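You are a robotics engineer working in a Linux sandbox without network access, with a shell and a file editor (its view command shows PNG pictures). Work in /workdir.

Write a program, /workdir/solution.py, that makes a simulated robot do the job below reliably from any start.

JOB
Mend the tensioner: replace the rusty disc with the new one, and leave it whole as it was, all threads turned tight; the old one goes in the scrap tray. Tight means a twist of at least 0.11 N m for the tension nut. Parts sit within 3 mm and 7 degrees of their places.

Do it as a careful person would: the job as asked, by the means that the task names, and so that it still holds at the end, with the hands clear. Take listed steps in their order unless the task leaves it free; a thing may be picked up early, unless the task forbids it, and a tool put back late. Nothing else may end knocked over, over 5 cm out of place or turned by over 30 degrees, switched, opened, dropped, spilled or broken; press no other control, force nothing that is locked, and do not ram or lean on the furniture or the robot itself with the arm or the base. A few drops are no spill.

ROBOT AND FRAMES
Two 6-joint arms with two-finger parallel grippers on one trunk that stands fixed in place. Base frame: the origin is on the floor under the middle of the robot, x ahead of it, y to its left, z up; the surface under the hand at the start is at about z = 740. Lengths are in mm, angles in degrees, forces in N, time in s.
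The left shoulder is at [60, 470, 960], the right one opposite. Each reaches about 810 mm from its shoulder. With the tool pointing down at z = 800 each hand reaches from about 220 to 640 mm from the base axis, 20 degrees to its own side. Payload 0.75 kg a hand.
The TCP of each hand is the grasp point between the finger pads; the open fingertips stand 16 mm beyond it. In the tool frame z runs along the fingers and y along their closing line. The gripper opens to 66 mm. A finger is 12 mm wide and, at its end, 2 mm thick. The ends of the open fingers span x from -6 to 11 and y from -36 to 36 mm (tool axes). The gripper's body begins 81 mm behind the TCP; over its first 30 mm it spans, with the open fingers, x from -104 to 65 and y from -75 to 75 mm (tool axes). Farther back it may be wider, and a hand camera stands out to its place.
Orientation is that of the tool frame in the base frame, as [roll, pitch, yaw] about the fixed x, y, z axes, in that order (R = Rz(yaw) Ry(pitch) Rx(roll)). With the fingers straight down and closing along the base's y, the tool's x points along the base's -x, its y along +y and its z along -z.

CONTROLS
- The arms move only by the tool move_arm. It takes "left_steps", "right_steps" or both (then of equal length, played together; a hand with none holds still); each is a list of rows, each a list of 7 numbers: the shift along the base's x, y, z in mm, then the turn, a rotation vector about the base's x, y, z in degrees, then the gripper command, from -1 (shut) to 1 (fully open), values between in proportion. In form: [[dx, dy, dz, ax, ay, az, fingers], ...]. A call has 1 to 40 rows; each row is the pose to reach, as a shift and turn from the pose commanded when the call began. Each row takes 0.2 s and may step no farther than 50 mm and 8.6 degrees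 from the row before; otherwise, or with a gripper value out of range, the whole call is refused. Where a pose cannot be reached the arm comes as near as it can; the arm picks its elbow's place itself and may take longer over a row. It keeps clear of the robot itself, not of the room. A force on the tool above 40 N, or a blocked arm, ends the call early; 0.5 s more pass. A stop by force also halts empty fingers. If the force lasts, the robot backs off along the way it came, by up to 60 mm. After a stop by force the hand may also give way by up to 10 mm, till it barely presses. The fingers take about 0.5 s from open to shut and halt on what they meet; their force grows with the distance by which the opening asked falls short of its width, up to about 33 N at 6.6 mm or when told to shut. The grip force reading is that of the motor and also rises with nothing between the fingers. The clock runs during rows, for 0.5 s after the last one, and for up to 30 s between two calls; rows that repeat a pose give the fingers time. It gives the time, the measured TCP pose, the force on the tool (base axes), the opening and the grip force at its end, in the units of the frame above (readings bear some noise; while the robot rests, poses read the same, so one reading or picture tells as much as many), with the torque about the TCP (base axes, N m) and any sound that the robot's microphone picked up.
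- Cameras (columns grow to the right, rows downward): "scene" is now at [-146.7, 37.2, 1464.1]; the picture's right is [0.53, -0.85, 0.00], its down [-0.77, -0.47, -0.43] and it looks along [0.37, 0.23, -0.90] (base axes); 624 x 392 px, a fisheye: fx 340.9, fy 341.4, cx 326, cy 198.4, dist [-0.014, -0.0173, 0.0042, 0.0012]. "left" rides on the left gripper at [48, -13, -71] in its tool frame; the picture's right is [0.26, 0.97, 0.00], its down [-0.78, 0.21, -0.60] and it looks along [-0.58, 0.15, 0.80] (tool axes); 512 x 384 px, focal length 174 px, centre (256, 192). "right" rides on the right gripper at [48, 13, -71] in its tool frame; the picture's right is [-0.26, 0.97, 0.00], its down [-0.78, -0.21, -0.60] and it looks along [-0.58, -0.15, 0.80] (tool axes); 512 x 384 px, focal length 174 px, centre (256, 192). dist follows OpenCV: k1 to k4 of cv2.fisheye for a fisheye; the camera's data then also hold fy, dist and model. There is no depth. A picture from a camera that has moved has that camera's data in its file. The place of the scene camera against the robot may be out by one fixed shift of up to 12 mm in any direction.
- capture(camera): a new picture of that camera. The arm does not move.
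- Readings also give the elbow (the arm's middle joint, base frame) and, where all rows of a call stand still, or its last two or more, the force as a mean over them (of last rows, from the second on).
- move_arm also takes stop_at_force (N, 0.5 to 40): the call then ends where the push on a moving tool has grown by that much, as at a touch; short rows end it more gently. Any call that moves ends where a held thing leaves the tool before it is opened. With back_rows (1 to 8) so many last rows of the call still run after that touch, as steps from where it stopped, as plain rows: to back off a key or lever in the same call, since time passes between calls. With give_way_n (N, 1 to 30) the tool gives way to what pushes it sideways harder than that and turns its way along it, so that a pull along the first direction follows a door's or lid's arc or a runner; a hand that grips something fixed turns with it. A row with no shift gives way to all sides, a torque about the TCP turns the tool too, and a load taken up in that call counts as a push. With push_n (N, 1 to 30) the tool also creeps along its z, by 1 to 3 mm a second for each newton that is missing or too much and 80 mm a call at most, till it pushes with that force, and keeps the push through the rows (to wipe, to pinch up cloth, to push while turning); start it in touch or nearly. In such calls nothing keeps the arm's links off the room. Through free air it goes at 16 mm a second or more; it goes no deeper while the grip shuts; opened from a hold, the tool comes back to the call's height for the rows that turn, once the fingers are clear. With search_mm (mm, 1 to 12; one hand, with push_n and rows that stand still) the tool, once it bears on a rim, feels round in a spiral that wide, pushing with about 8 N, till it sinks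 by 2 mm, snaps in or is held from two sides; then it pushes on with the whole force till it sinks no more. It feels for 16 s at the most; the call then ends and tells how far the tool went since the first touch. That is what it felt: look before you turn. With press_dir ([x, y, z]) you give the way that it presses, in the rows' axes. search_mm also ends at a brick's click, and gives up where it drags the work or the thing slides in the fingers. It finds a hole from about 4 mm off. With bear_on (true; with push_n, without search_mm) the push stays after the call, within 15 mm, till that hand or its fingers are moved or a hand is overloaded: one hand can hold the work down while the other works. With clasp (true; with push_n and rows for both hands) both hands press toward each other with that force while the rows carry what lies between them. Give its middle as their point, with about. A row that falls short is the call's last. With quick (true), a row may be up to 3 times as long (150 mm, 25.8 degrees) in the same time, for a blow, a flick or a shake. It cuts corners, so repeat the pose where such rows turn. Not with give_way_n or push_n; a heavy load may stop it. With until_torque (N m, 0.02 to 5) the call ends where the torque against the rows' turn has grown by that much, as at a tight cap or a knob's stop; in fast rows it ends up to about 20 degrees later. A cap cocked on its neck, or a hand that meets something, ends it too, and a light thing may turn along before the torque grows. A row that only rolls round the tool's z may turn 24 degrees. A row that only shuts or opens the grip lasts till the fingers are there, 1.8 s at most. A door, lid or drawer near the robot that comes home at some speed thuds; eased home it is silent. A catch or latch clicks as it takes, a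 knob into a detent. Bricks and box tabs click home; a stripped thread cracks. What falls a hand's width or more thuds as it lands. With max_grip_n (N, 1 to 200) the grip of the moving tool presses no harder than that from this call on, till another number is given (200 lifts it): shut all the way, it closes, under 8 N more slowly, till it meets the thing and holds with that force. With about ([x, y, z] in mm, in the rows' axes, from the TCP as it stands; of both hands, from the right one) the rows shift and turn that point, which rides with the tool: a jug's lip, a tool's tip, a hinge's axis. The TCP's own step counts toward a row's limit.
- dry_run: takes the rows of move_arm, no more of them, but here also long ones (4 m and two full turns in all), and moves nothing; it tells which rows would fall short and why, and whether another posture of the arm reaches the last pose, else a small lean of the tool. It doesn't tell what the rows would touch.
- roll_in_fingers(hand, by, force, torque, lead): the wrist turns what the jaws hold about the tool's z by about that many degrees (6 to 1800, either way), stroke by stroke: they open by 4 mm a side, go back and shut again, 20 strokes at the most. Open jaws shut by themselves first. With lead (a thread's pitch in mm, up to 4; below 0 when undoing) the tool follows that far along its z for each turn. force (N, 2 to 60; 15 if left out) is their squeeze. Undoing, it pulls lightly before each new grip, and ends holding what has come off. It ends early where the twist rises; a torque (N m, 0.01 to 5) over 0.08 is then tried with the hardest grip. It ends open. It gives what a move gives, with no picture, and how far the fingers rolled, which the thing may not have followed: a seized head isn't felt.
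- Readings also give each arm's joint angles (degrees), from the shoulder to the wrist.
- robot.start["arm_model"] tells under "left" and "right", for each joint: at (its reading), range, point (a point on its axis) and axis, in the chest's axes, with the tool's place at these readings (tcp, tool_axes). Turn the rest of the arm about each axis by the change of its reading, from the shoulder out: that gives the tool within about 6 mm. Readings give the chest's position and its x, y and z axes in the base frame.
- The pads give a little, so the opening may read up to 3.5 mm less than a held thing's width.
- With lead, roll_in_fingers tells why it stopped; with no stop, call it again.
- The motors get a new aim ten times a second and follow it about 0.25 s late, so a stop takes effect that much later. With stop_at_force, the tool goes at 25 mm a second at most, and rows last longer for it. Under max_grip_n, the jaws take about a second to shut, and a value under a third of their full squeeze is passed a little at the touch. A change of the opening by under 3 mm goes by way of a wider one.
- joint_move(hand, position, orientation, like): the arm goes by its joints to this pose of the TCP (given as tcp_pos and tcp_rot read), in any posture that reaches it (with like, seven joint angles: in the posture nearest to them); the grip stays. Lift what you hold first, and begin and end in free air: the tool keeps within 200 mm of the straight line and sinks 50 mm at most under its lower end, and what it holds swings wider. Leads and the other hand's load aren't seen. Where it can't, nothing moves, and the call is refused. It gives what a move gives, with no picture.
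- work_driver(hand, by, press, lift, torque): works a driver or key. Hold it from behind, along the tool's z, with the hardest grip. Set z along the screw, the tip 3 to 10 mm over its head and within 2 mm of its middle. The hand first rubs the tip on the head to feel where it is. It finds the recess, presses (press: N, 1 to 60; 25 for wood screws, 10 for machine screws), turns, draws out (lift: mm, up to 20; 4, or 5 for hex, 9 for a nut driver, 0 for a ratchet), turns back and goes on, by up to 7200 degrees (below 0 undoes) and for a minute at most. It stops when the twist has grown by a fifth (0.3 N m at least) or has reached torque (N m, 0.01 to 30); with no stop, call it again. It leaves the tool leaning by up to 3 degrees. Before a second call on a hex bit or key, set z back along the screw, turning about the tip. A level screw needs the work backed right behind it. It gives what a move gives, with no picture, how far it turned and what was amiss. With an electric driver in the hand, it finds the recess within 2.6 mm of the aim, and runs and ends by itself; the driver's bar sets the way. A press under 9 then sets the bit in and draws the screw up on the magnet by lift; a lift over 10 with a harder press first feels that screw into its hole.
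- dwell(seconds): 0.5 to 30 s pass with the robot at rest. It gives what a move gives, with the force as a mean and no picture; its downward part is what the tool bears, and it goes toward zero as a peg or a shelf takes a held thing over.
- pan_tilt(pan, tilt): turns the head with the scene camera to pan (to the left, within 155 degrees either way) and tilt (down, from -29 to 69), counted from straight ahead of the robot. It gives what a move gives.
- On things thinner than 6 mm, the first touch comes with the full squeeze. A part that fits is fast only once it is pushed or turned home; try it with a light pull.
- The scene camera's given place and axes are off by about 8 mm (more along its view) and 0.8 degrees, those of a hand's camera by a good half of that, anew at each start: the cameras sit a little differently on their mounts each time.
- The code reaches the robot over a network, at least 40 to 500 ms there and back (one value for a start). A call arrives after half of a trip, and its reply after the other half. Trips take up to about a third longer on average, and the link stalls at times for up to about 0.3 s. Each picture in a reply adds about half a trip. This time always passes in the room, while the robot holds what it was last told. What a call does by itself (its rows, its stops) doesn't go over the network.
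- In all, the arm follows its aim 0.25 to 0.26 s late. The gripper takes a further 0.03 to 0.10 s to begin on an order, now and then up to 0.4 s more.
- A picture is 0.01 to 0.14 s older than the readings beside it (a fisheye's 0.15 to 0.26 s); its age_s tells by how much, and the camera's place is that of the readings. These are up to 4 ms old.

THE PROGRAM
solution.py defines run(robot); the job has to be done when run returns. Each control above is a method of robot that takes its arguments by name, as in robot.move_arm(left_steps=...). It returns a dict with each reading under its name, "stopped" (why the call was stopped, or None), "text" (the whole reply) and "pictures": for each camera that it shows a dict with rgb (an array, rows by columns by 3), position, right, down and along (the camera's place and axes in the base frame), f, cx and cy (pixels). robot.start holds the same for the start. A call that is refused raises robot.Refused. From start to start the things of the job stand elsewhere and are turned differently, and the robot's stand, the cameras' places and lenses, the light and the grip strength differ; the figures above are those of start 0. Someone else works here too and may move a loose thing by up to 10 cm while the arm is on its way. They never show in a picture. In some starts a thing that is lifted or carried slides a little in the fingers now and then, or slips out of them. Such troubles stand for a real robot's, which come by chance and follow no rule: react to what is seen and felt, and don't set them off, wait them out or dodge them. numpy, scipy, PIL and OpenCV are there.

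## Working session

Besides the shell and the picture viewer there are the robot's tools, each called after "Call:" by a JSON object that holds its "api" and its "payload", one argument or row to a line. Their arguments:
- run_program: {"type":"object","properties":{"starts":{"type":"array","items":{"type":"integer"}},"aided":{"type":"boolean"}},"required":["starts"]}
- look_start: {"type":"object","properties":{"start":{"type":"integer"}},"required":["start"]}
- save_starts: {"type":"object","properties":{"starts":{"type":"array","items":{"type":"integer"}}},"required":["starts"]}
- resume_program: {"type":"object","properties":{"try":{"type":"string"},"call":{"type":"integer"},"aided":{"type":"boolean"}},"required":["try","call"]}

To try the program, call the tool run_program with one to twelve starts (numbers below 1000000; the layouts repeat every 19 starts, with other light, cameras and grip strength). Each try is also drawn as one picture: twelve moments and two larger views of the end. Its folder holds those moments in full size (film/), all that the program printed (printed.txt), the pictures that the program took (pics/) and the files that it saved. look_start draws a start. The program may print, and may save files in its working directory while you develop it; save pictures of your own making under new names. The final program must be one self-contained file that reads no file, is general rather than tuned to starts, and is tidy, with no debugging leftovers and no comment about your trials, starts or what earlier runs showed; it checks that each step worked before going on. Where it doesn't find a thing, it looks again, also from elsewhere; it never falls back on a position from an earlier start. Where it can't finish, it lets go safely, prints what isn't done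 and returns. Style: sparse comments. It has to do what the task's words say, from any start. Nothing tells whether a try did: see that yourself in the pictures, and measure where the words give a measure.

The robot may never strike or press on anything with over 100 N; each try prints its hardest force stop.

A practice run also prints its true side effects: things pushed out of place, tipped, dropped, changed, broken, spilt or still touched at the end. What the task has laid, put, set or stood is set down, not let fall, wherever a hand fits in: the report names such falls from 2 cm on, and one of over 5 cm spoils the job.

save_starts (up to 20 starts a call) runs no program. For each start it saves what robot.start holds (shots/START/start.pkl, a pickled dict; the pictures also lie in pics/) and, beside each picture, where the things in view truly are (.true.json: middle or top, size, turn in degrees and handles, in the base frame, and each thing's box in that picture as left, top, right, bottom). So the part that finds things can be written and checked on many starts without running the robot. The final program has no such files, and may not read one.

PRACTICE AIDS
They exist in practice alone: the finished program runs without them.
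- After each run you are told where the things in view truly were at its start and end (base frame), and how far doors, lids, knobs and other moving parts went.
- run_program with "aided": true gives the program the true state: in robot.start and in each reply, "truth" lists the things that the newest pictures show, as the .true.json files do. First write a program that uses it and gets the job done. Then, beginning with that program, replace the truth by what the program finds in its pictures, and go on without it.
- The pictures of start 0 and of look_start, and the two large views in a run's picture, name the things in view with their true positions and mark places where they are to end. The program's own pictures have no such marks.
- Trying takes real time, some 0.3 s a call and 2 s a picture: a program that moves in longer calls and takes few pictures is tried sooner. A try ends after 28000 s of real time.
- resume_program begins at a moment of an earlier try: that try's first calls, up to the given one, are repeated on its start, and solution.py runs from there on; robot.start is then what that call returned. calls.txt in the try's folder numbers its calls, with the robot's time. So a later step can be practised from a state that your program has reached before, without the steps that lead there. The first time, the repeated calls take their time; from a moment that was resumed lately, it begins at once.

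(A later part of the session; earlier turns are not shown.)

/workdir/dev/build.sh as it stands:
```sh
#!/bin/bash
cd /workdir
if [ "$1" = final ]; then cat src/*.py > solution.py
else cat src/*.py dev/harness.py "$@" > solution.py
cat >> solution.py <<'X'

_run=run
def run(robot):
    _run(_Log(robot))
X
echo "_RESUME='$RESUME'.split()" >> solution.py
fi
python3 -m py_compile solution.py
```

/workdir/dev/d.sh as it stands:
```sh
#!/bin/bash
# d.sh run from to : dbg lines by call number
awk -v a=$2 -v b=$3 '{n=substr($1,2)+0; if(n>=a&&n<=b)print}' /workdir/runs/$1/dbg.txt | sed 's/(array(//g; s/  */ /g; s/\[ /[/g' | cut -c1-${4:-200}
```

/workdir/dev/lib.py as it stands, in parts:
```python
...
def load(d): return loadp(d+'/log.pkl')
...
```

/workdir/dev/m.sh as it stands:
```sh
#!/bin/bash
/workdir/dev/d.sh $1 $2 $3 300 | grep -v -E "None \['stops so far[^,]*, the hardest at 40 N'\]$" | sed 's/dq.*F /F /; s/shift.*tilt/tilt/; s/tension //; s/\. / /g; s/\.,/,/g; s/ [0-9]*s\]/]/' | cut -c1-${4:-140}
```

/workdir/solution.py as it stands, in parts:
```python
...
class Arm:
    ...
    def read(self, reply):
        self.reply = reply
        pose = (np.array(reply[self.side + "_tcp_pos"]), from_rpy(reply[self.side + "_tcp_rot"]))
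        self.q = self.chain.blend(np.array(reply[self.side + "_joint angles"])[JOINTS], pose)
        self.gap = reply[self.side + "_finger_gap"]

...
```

```bash
cd /workdir && cat src/20_view.py src/30_parts.py
```

```text
class View:
    """A picture with its camera's place and axes."""

    def __init__(self, picture):
        self.rgb = np.asarray(picture["rgb"], np.float32)
        self.mask = np.zeros(self.rgb.shape[:2], np.uint8)
        self.focal = np.array([picture["f"], picture.get("fy", picture["f"])])
        self.centre = np.array([picture["cx"], picture["cy"]]) - 0.5
        self.dist = picture["dist"] if picture.get("model") == "fisheye" else None
        self.pose = (np.array(picture["position"], float),
                     from_axes([picture["right"], picture["down"], picture["along"]]))

    def balance(self, cast):
        self.rgb = np.minimum(self.rgb / cast, 255 / cast.max()).astype(np.float32)

    def project(self, points, pose=None):
        place, axes = pose or self.pose
        local = (points - place) @ axes
        flat = local[..., :2] / np.maximum(local[..., 2:], 1e-2)
        if self.dist is not None:
            angle = np.arctan(norm(flat))[..., None]
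            bend = 1 + sum(k * angle ** (2 * i + 2) for i, k in enumerate(self.dist))
            flat = unit(flat) * angle * bend
        return flat * self.focal + self.centre

    def hide(self, corners):
        """Note that a convex thing with these corners covers part of the picture."""
        hull = cv2.convexHull(self.project(corners).round().astype(np.int32))
        cv2.fillConvexPoly(self.mask, hull, 255)
        cv2.polylines(self.mask, [hull], True, 255, 2)

    def hidden(self, pixels):
        return (self.sample(pixels[None], self.mask)[0] > 0) | ~self.inside(pixels)

    def inside(self, pixels, margin=3):
        size = np.array(self.rgb.shape[1::-1])
        return ((pixels > margin) & (pixels < size - 1 - margin)).all(-1)

    def sample(self, pixels, image=None):
        grid = np.clip(pixels, -9, 9999).astype(np.float32)
        return cv2.remap(self.rgb if image is None else image, grid[..., 0], grid[..., 1],
                         cv2.INTER_LINEAR, borderMode=cv2.BORDER_CONSTANT)

    def misfit(self, points, pixels, normals, pose=None):
        return ((self.project(points, pose) - pixels) * normals).sum(1)

    def edges(self, outline, reach, strength, pose=None):
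        """Seek the strongest edge across each outline sample: pixels, normals, found."""
        points, tangents, outward = outline
        pixels = self.project(points, pose)
        normals = unit(self.project(points + 0.1 * tangents, pose) - pixels)[:, ::-1] * [1, -1]
        side = ((self.project(points + 0.1 * outward, pose) - pixels) * normals).sum(1)
        normals *= np.sign(side)[:, None]
        steps = np.arange(-reach - 3.5, reach + 3.6, 0.5)
        line = pixels[:, None] + steps[:, None] * normals[:, None]
        colour = self.sample(line)
        slope, valid = strength(colour[:, :-10], colour[:, 6:-4] - colour[:, 4:-6], colour[:, 10:])
        peak = (slope >= np.roll(slope, 1, 1)) & (slope >= np.roll(slope, -1, 1))
        score = np.where(valid & peak & self.inside(line[:, 5:-5]), slope, 0)[:, 2:-2]
        best = score.argmax(1) + 2
        around = np.arange(-2, 3)
        weight = np.take_along_axis(slope, best[:, None] + around, 1)
        weight = np.maximum(weight - 0.4 * weight[:, 2:3], 0)
        offset = steps[5:-5][best] + 0.5 * (weight @ around) / (weight.sum(1) + 1e-6)
        return pixels + offset[:, None] * normals, normals, score.max(1) > 7


def unmoved(before, after, pixel, half):
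    """Whether two pictures show the same pattern at the same place round a pixel."""
    old, new = (cv2.getRectSubPix(np.log(view.rgb.mean(-1) + 25), (2 * size + 1,) * 2, tuple(pixel.round()))
                for view, size in ((before, half), (after, half + 6)))
    old, new = (patch - cv2.GaussianBlur(patch, (0, 0), 3) for patch in (old, new))
    _, likeness, _, peak = cv2.minMaxLoc(cv2.matchTemplate(new, old, cv2.TM_CCOEFF_NORMED))
    return likeness > 0.35 and norm(np.subtract(peak, 6)) < 1.2


def blueness(colour):
    return (colour[..., 2] - colour[..., 0]) / (colour[..., 2] + colour[..., 0] + 10)


def board_edge(inner, step, outer):
    valid = ((blueness(inner) > blueness(outer) + 0.1) & (inner[..., 2] > 35)
             & (outer[..., 0] > inner[..., 0] + 45) & (outer[..., 1] > 0.8 * outer[..., 0]))
    return step[..., 0], valid


def plate_edge(inner, step, outer):
    valid = ((blueness(outer) > blueness(inner) + 0.07) & (outer[..., 2] > 40)
             & (inner[..., 0] > outer[..., 0] + 20) & (inner[..., 1] > 70))
    return -step[..., 0], valid


def finger_edge(inner, step, outer):
    return step.mean(-1), (inner.max(-1) < 70) & (outer.max(-1) > 60)


def box_outline(eye, lo, hi, radius, counts):
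    """Samples of the silhouette along the four sides of a box with rounded edges."""
    points, tangents, outward = [], [], []
    for across, along in ((0, 1), (1, 0)):
        for sign, edge in ((-1, lo[across] + radius), (1, hi[across] - radius)):
            p = np.zeros((counts[along], 3))
            p[:, across] = edge
            p[:, along] = np.linspace(lo[along] + 6, hi[along] - 6, counts[along])
            p[:, 2] = lo[2] + radius if sign * (eye[across] - edge) > radius else hi[2] - radius
            t = np.tile(np.eye(3)[along], (len(p), 1))
            n = unit(np.cross(p - eye, t))
            n *= sign * np.sign(n[:, across:across + 1])
            points.append(p + radius * n)
            tangents.append(t)
            outward.append(n)
    return np.vstack(points), np.vstack(tangents), np.vstack(outward)


def seen_from(pose, spot):
    """A pose as seen from a thing that stands at spot = (x, y, yaw)."""
    axes = rot([0, 0, spot[2]])
    return (pose[0] - [spot[0], spot[1], 0]) @ axes, axes.T @ pose[1]


def box_edges(view, pose, reach, box, strength):
    """Points of a box's outline with the edge pixels found for them and their weighted normals."""
    outline = box_outline(pose[0], *box)
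    pixels, normals, found = view.edges(outline, reach, strength, pose)
    if strength is plate_edge:
        normals[outline[2][:, 2] < -0.02] *= 0.25  # shadow blurs the plate's lower edges
    return outline[0][found], pixels[found], normals[found]


def colour_cast(view):
    """How far the board's colour is off in each channel."""
    rim, _, outward = box_outline(9999 * UP, *BOARD_BOX)
    inner, outer = view.sample(view.project(np.array([rim - 8 * outward, rim + 15 * outward])))
    inner = inner[board_edge(inner, inner, outer)[1]]
    return np.median(inner / (inner[:, 1:2] + 0.1), 0) / BOARD_TINT if len(inner) > 30 else np.ones(3)


def finger_outline(gap):
    """Samples of the fingertips' silhouette in the tool frame."""
    points, tangents, outward = [], [], []
    for s in (-1, 1):
        y = s * gap / 2
        for start, along, lengths, out in (
                ([8.56, y + 2.52 * s, 14.97], [0.195, 0.454 * s, -1], (2, 16, 10), [0, s, 0.5]),
                ([8.56, y, 14.97], [-1, 0, 0], (3, 7, 4), [0, 0, 1]),
                ([-1.05, y + 0.04 * s, 14.96], [-0.361, 0.101 * s, -1], (3, 22, 10), [-1, 0, 0.5])):
            for length in np.linspace(*lengths):
                points.append(np.add(start, length * np.array(along)))
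                tangents.append(along)
                outward.append(out)
    return np.array(points), np.array(tangents, float), np.array(outward, float)


def fit_mount(view, given):
    """The hand camera's true pose in the tool frame, from the fully open fingers."""
    outline = finger_outline(OPEN)
    information = np.diag(1 / np.array([8, 8, 8, 0.25, 0.25, 0.25]) ** 2)
    x = np.zeros(6)

    def pose(x):
        return given[0] + x[:3], rot(x[3:]) @ given[1]

    def misfit(x):
        return view.misfit(outline[0], pixels, normals, pose(x))[found]

    for reach in (16, 10, 5, 2):
        pixels, normals, found = view.edges(outline, reach, finger_edge, pose(x))
        x, _ = robust_fit(misfit, x, 0, information, reach / 5, reach / 5)
    return pose(x) if (np.abs(misfit(x)) < 0.5).sum() >= 32 else None


def top_view(view, height, lo, hi, step):
    """The picture laid on a level plane: colours and the points they belong to."""
    x, y = np.meshgrid(np.arange(lo[0], hi[0], step), np.arange(lo[1], hi[1], step), indexing="ij")
    points = np.stack([x, y, np.full(x.shape, height)], -1)
    return view.sample(view.project(points)), points


def largest_blob(mask):
    count, labels, stats, _ = cv2.connectedComponentsWithStats(mask.astype(np.uint8))
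    return labels == 1 + stats[1:, cv2.CC_STAT_AREA].argmax() if count > 1 else mask


def rim_contrast(view, light, shifts, axes, lo, hi):
    """Brightness outside less that inside along a box's rim, for each place of the box."""
    rim, _, outward = box_outline(9999 * UP, lo, hi, 0.5, (8, 12))
    outer, inner = (view.sample(view.project(shifts[:, None] + (rim + d * outward) @ axes.T), light)
                    for d in (5, -5))
    return outer - inner


def find_kit(view):
    """The kit frame in the base frame (origin, axes) from the scene camera, or None."""
    colour, points = top_view(view, BOARD, (100, -600), (800, 600), 2.0)
    table = np.median(colour[colour.min(-1) >= np.percentile(colour.min(-1), 75)], 0) + 1
    colour = colour * table[1] / table
    blue = (blueness(colour) > 0.15) & (colour[..., 1] > 1.17 * colour[..., 0]) & (colour[..., 2] > 45)
    blue = largest_blob(cv2.morphologyEx(blue.astype(np.uint8), cv2.MORPH_OPEN, np.ones((3, 3))) > 0)
    if blue.sum() < 3500:
        return None
    middle, size, angle = cv2.minAreaRect(points[blue][:, :2].astype(np.float32))
    if not 330 < max(size) < 430:
        return None
    angle += 90 if size[0] > size[1] else 0
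    light = cv2.GaussianBlur(view.rgb.min(-1), (0, 0), 0.8)
    shifts = np.array([(middle[0] + x, middle[1] + y, 0)
                       for x in range(-70, 71, 2) for y in range(-70, 71, 2)])
    best = (0, None)
    for yaw in (angle, angle + 180):
        axes, score = rot([0, 0, yaw]), 0
        for lo, hi, sign in ((BOARD_LO, BOARD_HI, 1), (PLATE_LO, PLATE_HI, -1)):
            score = score + np.clip(sign * rim_contrast(view, light, shifts, axes, lo, hi), -20, 120).mean(1)
        if score.max() > best[0]:
            best = (score.max(), (shifts[score.argmax()], axes))
    return best[1] if best[0] > 70 else None


@dataclass(eq=False)
class Part:
    """A round part; rim and hole are what shows of it, measured from its middle."""
    name: str
    radius: float
    height: float
    seat: float  # height of its middle on the post
    hold: tuple  # its middle in the tool frame when gripped
    rim: tuple  # radius, lower and upper end
    hole: tuple  # radius, height
    hues: tuple
    slant: float  # degrees that the hand may lean to put it on
    place: np.ndarray = None
    axis: np.ndarray = None
    on_post: bool = True
    decoys: list = field(default_factory=list)  # places where a closer look did not find it

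    def depth(self, axis):
        """How far it reaches below its middle."""
        return self.height / 2 * abs(axis[2]) + self.radius * norm(axis[:2])


def frame(axis):
    first = unit(np.cross([0.3, 1, 0.01], axis))
    return np.array([first, np.cross(axis, first), axis]).T


def ring(axis, count):
    angle = np.arange(count) * 2 * np.pi / count
    return np.c_[np.cos(angle), np.sin(angle)] @ frame(axis)[:, :2].T


def rim_outline(part, place, axis, eye):
    """Samples of a part's silhouette: two arcs and two straight sides."""
    radius, low, high = part.rim
    sight = eye - place
    near, far = (high, low) if sight @ axis > 0 else (low, high)
    spokes = ring(axis, 48)
    ends = np.where(spokes @ sight > radius, far, near)
    points, tangents = [place + radius * spokes + np.outer(ends, axis)], [np.cross(axis, spokes)]
    level = sight - (sight @ axis) * axis
    count = int((high - low) * norm(level) / norm(sight) / 2)
    if norm(level) > radius and count:
        for sign in (-1, 1):
            spoke = rot(axis * sign * np.degrees(np.arccos(radius / norm(level)))) @ unit(level)
            points.append(place + radius * spoke + np.outer(np.linspace(low, high, count + 2)[1:-1], axis))
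            tangents.append(np.tile(axis, (count, 1)))
    points = np.vstack(points)
    return points, np.vstack(tangents), points - place


def hole_outline(part, place, axis, eye):
    facing = unit(eye - place) @ axis
    spokes = ring(axis, 20)
    return place + np.sign(facing) * part.hole[1] * axis + part.hole[0] * spokes, np.cross(axis, spokes), spokes


def rim_edge(inner, step, outer):
    """Against the board the hue tells, whatever the shadows; elsewhere how sharp a change is."""
    blue = blueness(outer) > 0.13
    hue = (step[..., 2] * outer[..., 0] - step[..., 0] * outer[..., 2]) / (outer[..., 0] + outer[..., 2] + 10) ** 2
    towards = (step * unit(outer - inner)).sum(-1) / (outer.max(-1) + 10)
    sharp = norm(step - 0.12 * (outer - inner)) / (outer.max(-1) + 10)
    light = outer[..., 0] > 70
    red = is_red(outer) & ~is_red(inner)
    return np.where(blue, 600 * hue, np.where(red, 150 * towards, 110 * sharp)), blue | light | red


def hole_edge(inner, step, outer):
    rise = 200 * step / (inner + outer + 30).max(-1, keepdims=True)
    return np.maximum(rise.max(-1), -0.7 * rise.min(-1)), True


def finger_points(gap, heights):
    return np.array([(x, side * (gap / 2 + y), TIP - h) for side in (-1, 1) for h in heights
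                     for x in (-0.6 - 0.361 * h, 8.3 + 0.195 * h) for y in (0, 2 + 0.45 * h)])


def fit_part(view, part, place, axis, slack, tilt, widest=5):
    """Refine a part's pose by its edges: place, axis and the share of them that agree.

    slack is a matrix of how far it may have shifted (mm), tilt how far it may lean (degrees),
    widest how far off its edges are sought (pixels).
    """
    axes, eye, x = frame(axis), view.pose[0], np.zeros(5)
    information = np.diag([0, 0, 0, tilt ** -2.0, tilt ** -2.0])
    information[:3, :3] = np.linalg.inv(slack @ slack.T)

    def turn(x):
        return rot(axes[:, :2] @ x[3:])

    def misfit(x):
        return view.misfit(place + x[:3] + local @ turn(x).T, pixels, normals)[found]

    for reach in [reach for reach in (14, 8, 5, 3, 2, 1.5) if reach <= widest]:
        matches = []
        for shape, strength in ((rim_outline, rim_edge), (hole_outline, hole_edge)):
            outline = shape(part, place + x[:3], turn(x) @ axis, eye)
            matches.append(((outline[0] - place - x[:3]) @ turn(x), *view.edges(outline, reach, strength)))
        local, pixels, normals, found = (np.concatenate(each) for each in zip(*matches))
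        visible = ~view.hidden(pixels)
        found &= visible
        x, _ = robust_fit(misfit, x, 0, information, reach / 4, 0.3 + reach / 4, 3)
    return place + x[:3], turn(x) @ axis, (np.abs(misfit(x)) < 0.6).sum() / max(visible.sum(), 45)


def floor(spot, tray=None):
    """Height of the table, the board or the tray's floor under a spot."""
    spot = np.asarray(spot)[..., :2]
    height = np.where(((spot > BOARD_LO[:2]) & (spot < BOARD_HI[:2])).all(-1), BOARD, TABLE)
    if tray is None:
        return height
    local = (spot - tray[:2]) @ rot(tray[2] * UP)[:2, :2]
    return np.where((np.abs(local) < TRAY_BOX[1][:2]).all(-1), TRAY_FLOOR, height)


def is_red(colour):
    red, green, blue = np.moveaxis(colour, -1, 0)
    return (red > 60) & (red > 1.7 * green) & (blue > 0.8 * green - 3)


def is_bare(view, spot, radius, is_ground):
    """Whether all that shows within a radius of the spot has the ground's colour."""
    patch = view.project(np.vstack([spot + share * radius * ring(UP, 16) for share in (0.3, 0.65, 1)]))
    return (is_ground(view.sample(patch[None])[0]) | view.hidden(patch)).mean() > 0.85


def tray_edge(inner, step, outer):
    return step[..., 1] + step[..., 2] - step[..., 0], is_red(inner) & (outer[..., 0] < 1.3 * outer[..., 1])


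def fit_box(view, spot, box, strength, reaches):
    """Refine where a box stands (x, y, yaw); also gives how many edge samples agree."""
    def misfit(spot):
        return view.misfit(*edges, seen_from(view.pose, spot))

    prior = np.array(spot, float)
    for reach in reaches:
        edges = box_edges(view, seen_from(view.pose, spot), reach, box, strength)
        spot, _ = robust_fit(misfit, spot, prior, np.eye(3) / 400, reach / 4, 1, 3)
    return spot, (np.abs(misfit(spot)) < 1).sum()


def find_tray(view, known=None):
    colour, points = top_view(view, TRAY_RIM, *ZONE, 2.0)
    red = cv2.morphologyEx(is_red(colour).astype(np.uint8), cv2.MORPH_OPEN, np.ones((3, 3))) > 0
    red = largest_blob(red)
    starts = [] if known is None else [known]
    if red.sum() > 1100:
        middle, _, angle = cv2.minAreaRect(points[red][:, :2].astype(np.float32))
        starts += [(*middle, angle), (*middle, angle + 90)]
    spot, agreeing = max((fit_box(view, start, TRAY_BOX, tray_edge, (14, 8, 4, 2)) for start in starts),
                         key=lambda fit: fit[1], default=(None, 0))
    return spot if agreeing >= 32 else None


def find_block(view, known):
    """Where the block has got to, by its light plate on a dark foot."""
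    light = cv2.GaussianBlur(view.rgb.min(-1), (0, 0), 1.0)
    shifts = np.array([(known[0] + x, known[1] + y, 0) for x in range(-110, 111, 4) for y in range(-110, 111, 4)])
    fits = []
    for yaw in known[2] + np.arange(-90, 90, 7.5):
        score = -rim_contrast(view, light, shifts, rot(yaw * UP), PLATE_LO, PLATE_HI).clip(-70, 20).mean(1)
        fits.append((score.max(), *shifts[score.argmax(), :2], yaw))
    spot, agreeing = fit_box(view, max(fits)[1:], PLATE_BOX, plate_edge, (8, 4, 2))
    return spot if agreeing >= 25 else known


def hue_of(view, place):
    """The commonest kind of colour close round a point."""
    colour = view.sample(view.project(place + 6.5 * ring(unit(view.pose[0] - place), 36))[None])[0] + 2
    red, green, blue = colour.T
    kinds = np.select([(red > 1.45 * green) & (blue > 0.85 * green), red > 1.45 * green,
                       (green > 1.15 * blue) & (green > red), blueness(colour) > 0.14,
                       np.ptp(colour, axis=1) < 0.2 * green + 4],
                      ["red", "rust", "green", "blue", "grey"], "other").tolist()
    return max(kinds, key=kinds.count)


def stands_out(view, part, place, axis):
    """The share of a part's silhouette that shows against board, table or tray."""
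    radius, low, high = part.rim
    rim = view.project(np.vstack([place + radius * ring(axis, 32) + end * axis for end in (low, high)]))
    middle, ways = rim.mean(0), ring(UP, 36)[:, :2]
    reach = (((rim - middle) @ ways.T).max(0) / np.maximum(ways @ ways.T, 1e-3)).min(1)
    steps = max(2.5, 0.2 * reach.mean()) * np.array([[-1], [-0.5], [1]])
    pixels = middle + (reach + steps)[..., None] * ways
    *inner, outer = view.sample(pixels)
    plain = (blueness(outer) > 0.11) | is_red(outer) | (np.ptp(outer, axis=1) < 0.12 * outer[:, 1]) & (outer[:, 1] > 80)
    differs = (norm(inner - outer) > 0.13 * norm(outer)) | (blueness(np.array(inner)) < blueness(outer) - 0.1)
    visible = ~view.hidden(pixels[2])
    return (plain & differs.any(0) & visible).sum() / max(visible.sum(), 22)


def resting_poses(part, spot, tray):
    """Ways in which a part may lie at a spot, the likeliest first: axis and height of the middle."""
    ground = float(floor(spot, tray))
    poses = [(UP, ground + part.height / 2)]
    beyond = np.r_[spot[:2] - BOARD_HI[:2], BOARD_LO[:2] - spot[:2]]
    if ground != TRAY_FLOOR and -6 < beyond.max() < part.radius + 3:
        tilts = np.radians(np.arange(32, 13, -1))
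        overhangs = ((BOARD - TABLE) / np.sin(tilts) - part.radius + 1) * np.cos(tilts) + part.height / 2 * np.sin(tilts)
        tilt = np.interp(beyond.max(), overhangs, tilts)
        axis = np.cos(tilt) * UP + np.sin(tilt) * rot(90 * beyond.argmax() * UP)[:, 0]
        poses.insert(int(beyond.max() < 0), (axis, TABLE + part.depth(axis)))
    if part.height > 0.7 * part.radius:
        poses += [(spoke, ground + part.radius) for spoke in ring(UP, 12)]
    return poses


def by_hole(view, part, place, axis):
    """The place nearby that puts the part's hole on the most distinct dark spot, and how distinct that is."""
    shifts = np.array([(x, y, 0) for x in np.arange(-10, 10.1, 0.8) for y in np.arange(-10, 10.1, 0.8)])
    outline, _, spokes = hole_outline(part, place, axis, view.pose[0])
    inner, outer = (view.sample(view.project(shifts[:, None] + outline + share * part.hole[0] * spokes)).mean(-1) + 10
                    for share in (-0.5, 0.6))
    darkness = 1 - inner.mean(1) / np.percentile(outer, 15, axis=1)
    return place + shifts[darkness.argmax()], darkness.max()


def fit_loose(view, part, seen, expected, tray=None):
    """The best fit of a part lying on the line of sight through a point, or None."""
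    eye, best = view.pose[0], (None, None, 0.45)
    for rest, height in resting_poses(part, seen, tray):
        guess = eye + (seen - eye) * (height - eye[2]) / (seen[2] - eye[2])
        starts = [(guess, 8)]
        if rest[2] > 0.5:
            centred, darkness = by_hole(view, part, guess, rest)
            starts = [(centred, 5)] * int(darkness > 0.15) + starts + [(guess, 14)] * expected
        for start, widest in starts:
            place, axis, share = fit_part(view, part, start, rest, np.diag([6, 6, 1.5]), 5, widest)
            share -= 0.12 * (rest[2] < 0.5)
            sliver = abs(unit(eye - place) @ axis) < 0.25 and part.height <= part.radius
            needed = 0.85 if expected else 1.65 if sliver else 1.45
            if (share > best[2] + 0.02 and hue_of(view, place) in part.hues and angle_between(axis, rest) < 20
                    and share + stands_out(view, part, place, axis) > needed):
                best = (place, axis, share)
            if best[2] > 0.8:
                return best
    return None if best[0] is None else best


def odd_spots(view, radius):
    """Points where something of about this size stands out from board, table or tray."""
    step = 1.5
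    colour, points = top_view(view, BOARD, *ZONE, step)
    light = colour.mean(-1)
    table = cv2.medianBlur(light.astype(np.uint8), 61)
    on_board = floor(points) == BOARD
    white = ~on_board & (light > 0.88 * np.maximum(table, 150))
    odd = ~(white | is_red(colour) | (blueness(colour) > 0.13) & (light > 22))

    def mean(image, inner, outer):
        span = np.arange(-int(outer / step), int(outer / step) + 1) * step
        kernel = (np.hypot(*np.meshgrid(span, span)) - (inner + outer) / 2) ** 2 <= (outer - inner) ** 2 / 4
        return cv2.filter2D(image.astype(np.float32), -1, kernel / kernel.sum())

    blob = mean(odd, 0, radius) - 1.5 * mean(odd, radius + 5, radius + 12)
    hole = 1 - (mean(light, 0, 2.5) + 10) / (mean(light, 5, 10) + 10)
    shown = cv2.erode(view.sample(view.project(points), 255 - view.mask), np.ones((7, 7))) > 0
    spots = []
    for response, least, height in ((blob * shown, 0.25, BOARD + 7), (hole * shown, 0.18, BOARD + 5)):
        for _ in range(10):
            _, peak, _, (j, i) = cv2.minMaxLoc(response)
            if peak < least:
                break
            cv2.circle(response, (j, i), 10, 0, -1)
            spots.append(points[i, j] + (view.pose[0] - points[i, j]) * (height - BOARD) / (view.pose[0][2] - BOARD))
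    return spots
```

```bash
cd /workdir && dev/m.sh 028_start102 0 22 200 | head -50; grep -n -i -E "post|nut" runs/028_start102/printed.txt | head; ls shots/7; python3 - <<'E'
import json,glob
for s in range(19):
    f=glob.glob(f'/workdir/shots/{s}/**/*scene*.true.json',recursive=True)[0]
    d=json.load(open(f))
    d=d if isinstance(d,list) else d.get('things',d)
    for t in d:
        if 'nut' in t['name']:
            import numpy as np
            p=np.array(t.get('middle') or t.get('top'))
            print(s,p,np.hypot(p[0]-60,p[1]-470).round(),np.hypot(p[0]-60,p[1]+470).round())
E
```

```text
[6] mv l 14 tcp [-31.1 130.9 952.2] err [-1.1 0.9 2.2] F [-2.5, 4.2, -2.2] g 65.6
[7] look left 201/56.74999999867626 tcp [-11.45 153.59 953.77] tilt [1.84 -0.08] gap 65.6 block [0.18 -0.8 0.09] [0, 0, 795.]), -90.0, 0)
[7] == see new disc True err [1 -0.5 -0.2] tilt 20/19 0.81
[7] == tray [-0.37 -135.78 90.83] [0, -135, 759.]), -90.0, 0)
[8] mv l 14 tcp [-37.8 9.2 932.6] err [2.2 -0.8 2.6] F [-14.2, 22.6, -6.5] g 65.6
[9] look left 165/36.999999999476 tcp [-40.97 9.85 932.25] tilt [-0.11 -0.14] gap 65.6 block [1.04 -0.86 0.48] [0, 0, 795.]), -90.0, 0)
[9] == tray [1.29 -136.88 89.06] [0, -135, 759.]), -90.0, 0)
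[9] >> pull_off nut
[11] mv l 11 tcp [0.3 -2 881.1] err [-0.9 -0.8 0.6] F [10.1, -12.6, 1.3] g 43.9
[12] look left 147/44.999999999579 tcp [-0.41 -2.76 880.45] tilt [1.75 -2.32] gap 43.9 block [0.41 -0.51 0.55] [0, 0, 795.]), -90.0, 0)
[12] == on_post nut True err [-0 -0.4 -0.3] tilt 0/0 [0, 0, 843.]), -90.0, 0) 0.75
[12] >> unscrew
[14] mv l 2 tcp [-0.2 -0.1 849.2] err [-0.9 0.7 -1 ] F [7.8, -12.3, -0.2] g 43.9
[15] mv l 1 tcp [0.3 -0.2 849.2] err [-0.3 0.6 -0 ] F [4.0, -6.4, -0.3] g 43.9
[16] mv l 2 tcp [1 0.5 851.3] err [1.3 0.1 1.1] F [7.2, -9.5, -0.8] g 43.9
[17] mv l 1 tcp [0.4 1 852 ] err [0.7 0.6 0.8] F [1.5, -2.1, -2.0] g 43.9
[19] mv l 2 tcp [-1.4 0.2 851.9] err [-1.1 -0.2 -2.3] F [-11.1, 15.3, -6.2] g 30.3
[20] mv l 5 tcp [-6.5 9.9 851.8] err [1 -0.6 -2.4] F [5.1, -5.8, -0.5] g 30.3
[21] mv l 1 tcp [-6.5 9.9 851.8] err [1 -0.6 1.6] F [4.5, -7.8, 0.9] g 30.3
1:The tensioner is mended, its nut tight at 0.18 N m, the rusty disc in the tray.
pics
start.pklTraceback (most recent call last):
  File "<stdin>", line 10, in <module>
IndexError: too many indices for array: array is 0-dimensional, but 1 were indexed
```

```bash
cd /workdir && python3 - <<'E'
import json,glob
import numpy as np
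for s in range(19):
    f=glob.glob(f'/workdir/shots/{s}/**/*scene*.true.json',recursive=True)[0]
    d=json.load(open(f))
    d=d if isinstance(d,list) else d.get('things',d)
    for t in d:
        if 'nut' in t['name']:
            if s==0: print(t)
            k=[k for k in t if isinstance(t[k],list) and len(t[k])==3][0]
            p=np.array(t[k])
            print(s,p,np.hypot(p[0]-60,p[1]-470).round(),np.hypot(p[0]-60,p[1]+470).round())
E
cat dev/harness.py | head -150
```

```text
{'name': 'tension nut', 'centre': [340.0, -10.0, 843.0], 'size': [32.0, 32.0, 16.0], 'yaw': -90.0, 'tilt': 0, 'foot_top_z': [835.0, 851.0], 'box': [451, 152, 466, 167]}
0 [340. -10. 843.] 556.0 539.0
1 [ 290. -110.  843.] 624.0 427.0
2 [340. -60. 843.] 599.0 496.0
3 [390. -10. 843.] 582.0 566.0
4 [440.  40. 843.] 574.0 636.0
5 [490.  90. 843.] 574.0 706.0
6 [490.  90. 843.] 574.0 706.0
7 [390. -10. 843.] 582.0 566.0
8 [340. -60. 843.] 599.0 496.0
9 [440. -10. 843.] 612.0 597.0
10 [340. -10. 843.] 556.0 539.0
11 [490.  90. 843.] 574.0 706.0
12 [390. -10. 843.] 582.0 566.0
13 [440. -60. 843.] 652.0 559.0
14 [390. -10. 843.] 582.0 566.0
15 [340.  40. 843.] 513.0 582.0
16 [390.  40. 843.] 542.0 607.0
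17 [490. -60. 843.] 682.0 594.0
18 [390.  90. 843.] 503.0 650.0

# ---- dev harness
import pickle as _pk, time as _time, traceback as _tb
np.set_printoptions(suppress=True,linewidth=220,precision=2)
_T={'t':0,'n':0,'truth':{},'pic':0}
class _Log:
    def __init__(s,robot):
        s._r=robot; s.start=robot.start; s.Refused=robot.Refused; s._old=[]
        if _RESUME:
            with open('/workdir/'+_RESUME[0]+'/log.pkl','rb') as f: s._old=[_pk.load(f) for _ in range(int(_RESUME[1])+1)]
            s.start=s._old.pop(0)[2]
        s._f=open('log.pkl','wb'); s._put('start',{},s.start)
    def _put(s,n,k,o):
        _T['t']=o.get('time',_T['t'])
        for t in o.get('truth') or []: _T['truth'][t['name']]=t
        _pk.dump((n,k,o),s._f); s._f.flush()
    def __getattr__(s,n):
        def f(**k):
            try:
                if s._old:
                    n0,k0,o=s._old.pop(0); assert n0==n,('replay diverged',_T['n']+1,n0,n)
                else: o=getattr(s._r,n)(**k)
            except s.Refused as e:
                dbg('REFUSED',n,e); raise
            _T['n']+=1; s._put(n,k,o)
            ex=[l for l in o['text'].split('\n') if not l.startswith(('time:','left_','right_','chest','head pan','taken','left joints allow','right joints allow'))]
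            if ex or o['stopped']: dbg('  !',n,o['stopped'],ex)
            return o
        return f
_dbgf=open('dbg.txt','w')
def dbg(*a): print(f"[{_T['n']} {_T['t']:.0f}s]",*a,file=_dbgf,flush=True)
def tr(n):
    t=_T['truth'].get(n); b=_T['truth'].get('service board')
    return None if not t or not b else (np.array(t['centre'])-[b['centre'][0]+30,b['centre'][1],0],t.get('yaw'),t.get('tilt'))
_vf=open('views.pkl','wb')
_mt=Arm.match
def _mt2(s,*a):
    r=_mt(s,*a); _T['ag']=f'{r[0]}/{r[1]}'; return r
Arm.match=_mt2
_look=Arm.look
def _look2(self):
    e0=self.where(np.zeros(3)); v=_look(self)
    if v is not None:
        v.n=_T['n']; _pk.dump(dict(v.__dict__,rgb=v.rgb.astype(np.uint8),side=self.side,mount=self.mount,held=(lambda j:j and j.held and (j.held.name,j.held_point,j.held_axis))(_T.get('job')),block=self.error[9:].copy(),truth={k:tr(k) for k in ('disc','rusty disc','spring cup','tension spring','tension nut','scrap tray','tensioner block')}),_vf); _vf.flush()
    dbg('look',self.side,_T.get('ag'),'tcp',self.where(np.zeros(3)),'shift',self.where(np.zeros(3))-e0,'tilt',np.degrees(self.pose()[1][:2,2]),'gap',self.gap,'block',self.error[9:],tr('tensioner block'))
    return v
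Arm.look=_look2
_follow=Arm.follow
def _follow2(self,path,*a,**k):
    q0=self.q.copy(); r=_follow(self,path,*a,**k)
    dbg('   mv',self.side[0],len(path),'tcp',self.pose()[0].round(1),'err',(self.pose()[0]-self.pose(np.array(path[-1]))[0]).round(1),'dq',path[-1]-q0,'miss',self.q-path[-1],'F',self.reply[self.side+'_force'],'g',self.gap)
    return r
Arm.follow=_follow2
_N={'new disc':'disc'}
def _err(name,place,axis):
    t=tr(_N.get(name,name))
    return 'no truth' if t is None else f"err {(place-t[0]).round(1)} tilt {angle_between(axis,UP):.0f}/{t[2]}"
def _wrap(n,after=None):
    f=getattr(Job,n)
    def g(s,*a,**k):
        _T['job']=s
        p=[x.name for x in a if isinstance(x,Part)] or (s.held and [s.held.name]) or ''
        if not after: dbg('>>',n,*p)
        try: r=f(s,*a,**k)
        except Slip as e:
            if not hasattr(e,'told'):
                e.told=1; dbg('## SLIP in',n,*p,_tb.extract_tb(e.__traceback__)[-1].name,'gap',s.arm.gap,[tr(_N.get(x,x)) for x in p])
            raise
        if after: after(s,r,*a)
        return r
    setattr(Job,n,g)
for _n in 'locate pick set_down park scrap pull_off put_on slide_down unscrew start_thread tighten snug finish'.split(): _wrap(_n)
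_wrap('see',lambda s,r,v,p: dbg('== see',p.name,r,_err(p.name,p.place,p.axis) if r else tr(_N.get(p.name,p.name)),'%.2f'%_T.pop('share',0)))
_wrap('on_post',lambda s,r,v,p,*h: dbg('== on_post',p.name,r,_err(p.name,p.place,p.axis) if r else '',tr(_N.get(p.name,p.name)),'%.2f'%_T.pop('share',0)))
_wrap('look_in_hand',lambda s,r,*a: dbg('== in_hand',s.held.name,s.held_point,'off %.1f'%angle_between(s.held_axis,s.square),_err(s.held.name,s.arm.where(s.held_point),s.arm.pose()[1]@s.held_axis),'%.2f'%_T.pop('share',0)))
_wrap('notice',lambda s,r,v: dbg('== tray',s.tray,tr('scrap tray')))
_fp=fit_part
def fit_part(*a,**k):
    r=_fp(*a,**k); _T['share']=max(_T.get('share',0),r[2]); return r
_tw=Arm.twist
def _tw2(s):
    r=_tw(s); dbg('   twist %.2f'%r,'q6 %.1f'%s.q[5],tr('tension nut'),tr('tensioner block')); return r
Arm.twist=_tw2
```

```bash
cd /workdir && dev/build.sh final && wc solution.py && python3 - <<'E'
import ast,re,collections
src=open('/workdir/solution.py').read()
t=ast.parse(src)
words=collections.Counter(re.findall(r'[A-Za-z_]\w*',src))
for n in ast.walk(t):
    if isinstance(n,(ast.FunctionDef,ast.ClassDef)) and words[n.name]<2: print('unused def',n.name)
    if isinstance(n,ast.Attribute) and isinstance(n.ctx,ast.Store):
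        if not any(isinstance(m,ast.Attribute) and m.attr==n.attr and isinstance(m.ctx,ast.Load) for m in ast.walk(t)): print('attr',n.attr)
    if isinstance(n,ast.FunctionDef):
        st={m.id for m in ast.walk(n) if isinstance(m,ast.Name) and isinstance(m.ctx,ast.Store)}|{a.arg for a in n.args.args}
        ld={m.id for m in ast.walk(n) if isinstance(m,ast.Name) and isinstance(m.ctx,ast.Load)}
        if st-ld-{'_','self'}: print(n.name,st-ld)
for n in t.body:
    if isinstance(n,ast.Assign):
        for m in ast.walk(n):
            if isinstance(m,ast.Name) and isinstance(m.ctx,ast.Store) and words[m.id]<2: print('const',m.id)
print(max(len(l) for l in src.split('\n')), [i+1 for i,l in enumerate(src.split('\n')) if len(l)>120])
print([l.strip() for l in src.split('\n') if '#' in l])
E
grep -n -E "open\(|print\(|import " solution.py
```

```text
 1530  8867 72549 solution.py
unused def run
122 [499, 1235]
["normals[outline[2][:, 2] < -0.02] *= 0.25  # shadow blurs the plate's lower edges", 'seat: float  # height of its middle on the post', 'hold: tuple  # its middle in the tool frame when gripped', 'rim: tuple  # radius, lower and upper end', 'hole: tuple  # radius, height', 'slant: float  # degrees that the hand may lean to put it on', 'decoys: list = field(default_factory=list)  # places where a closer look did not find it', "self.error = np.zeros(12)  # joint offsets, a shift of the whole arm, the block's x, y and yaw", "FREE_RUN = 1750  # degrees that the nut surely turns between its seat and the thread's end", '# Room to move', '# Looking', '# Holding', '# The tray', '# The post', '# The nut', '# The whole job']
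6:from contextlib import suppress
7:from dataclasses import dataclass, field
8:from functools import partial
10:import cv2
11:import numpy as np
12:from scipy.spatial.transform import Rotation
1527:        print(f"The tensioner is mended, its nut tight at {job.twist:.2f} N m, the rusty disc in the tray.")
1529:        print(f"Stopped: {trouble}. Not done: {'; '.join(name for name, _ in steps)}.")
```

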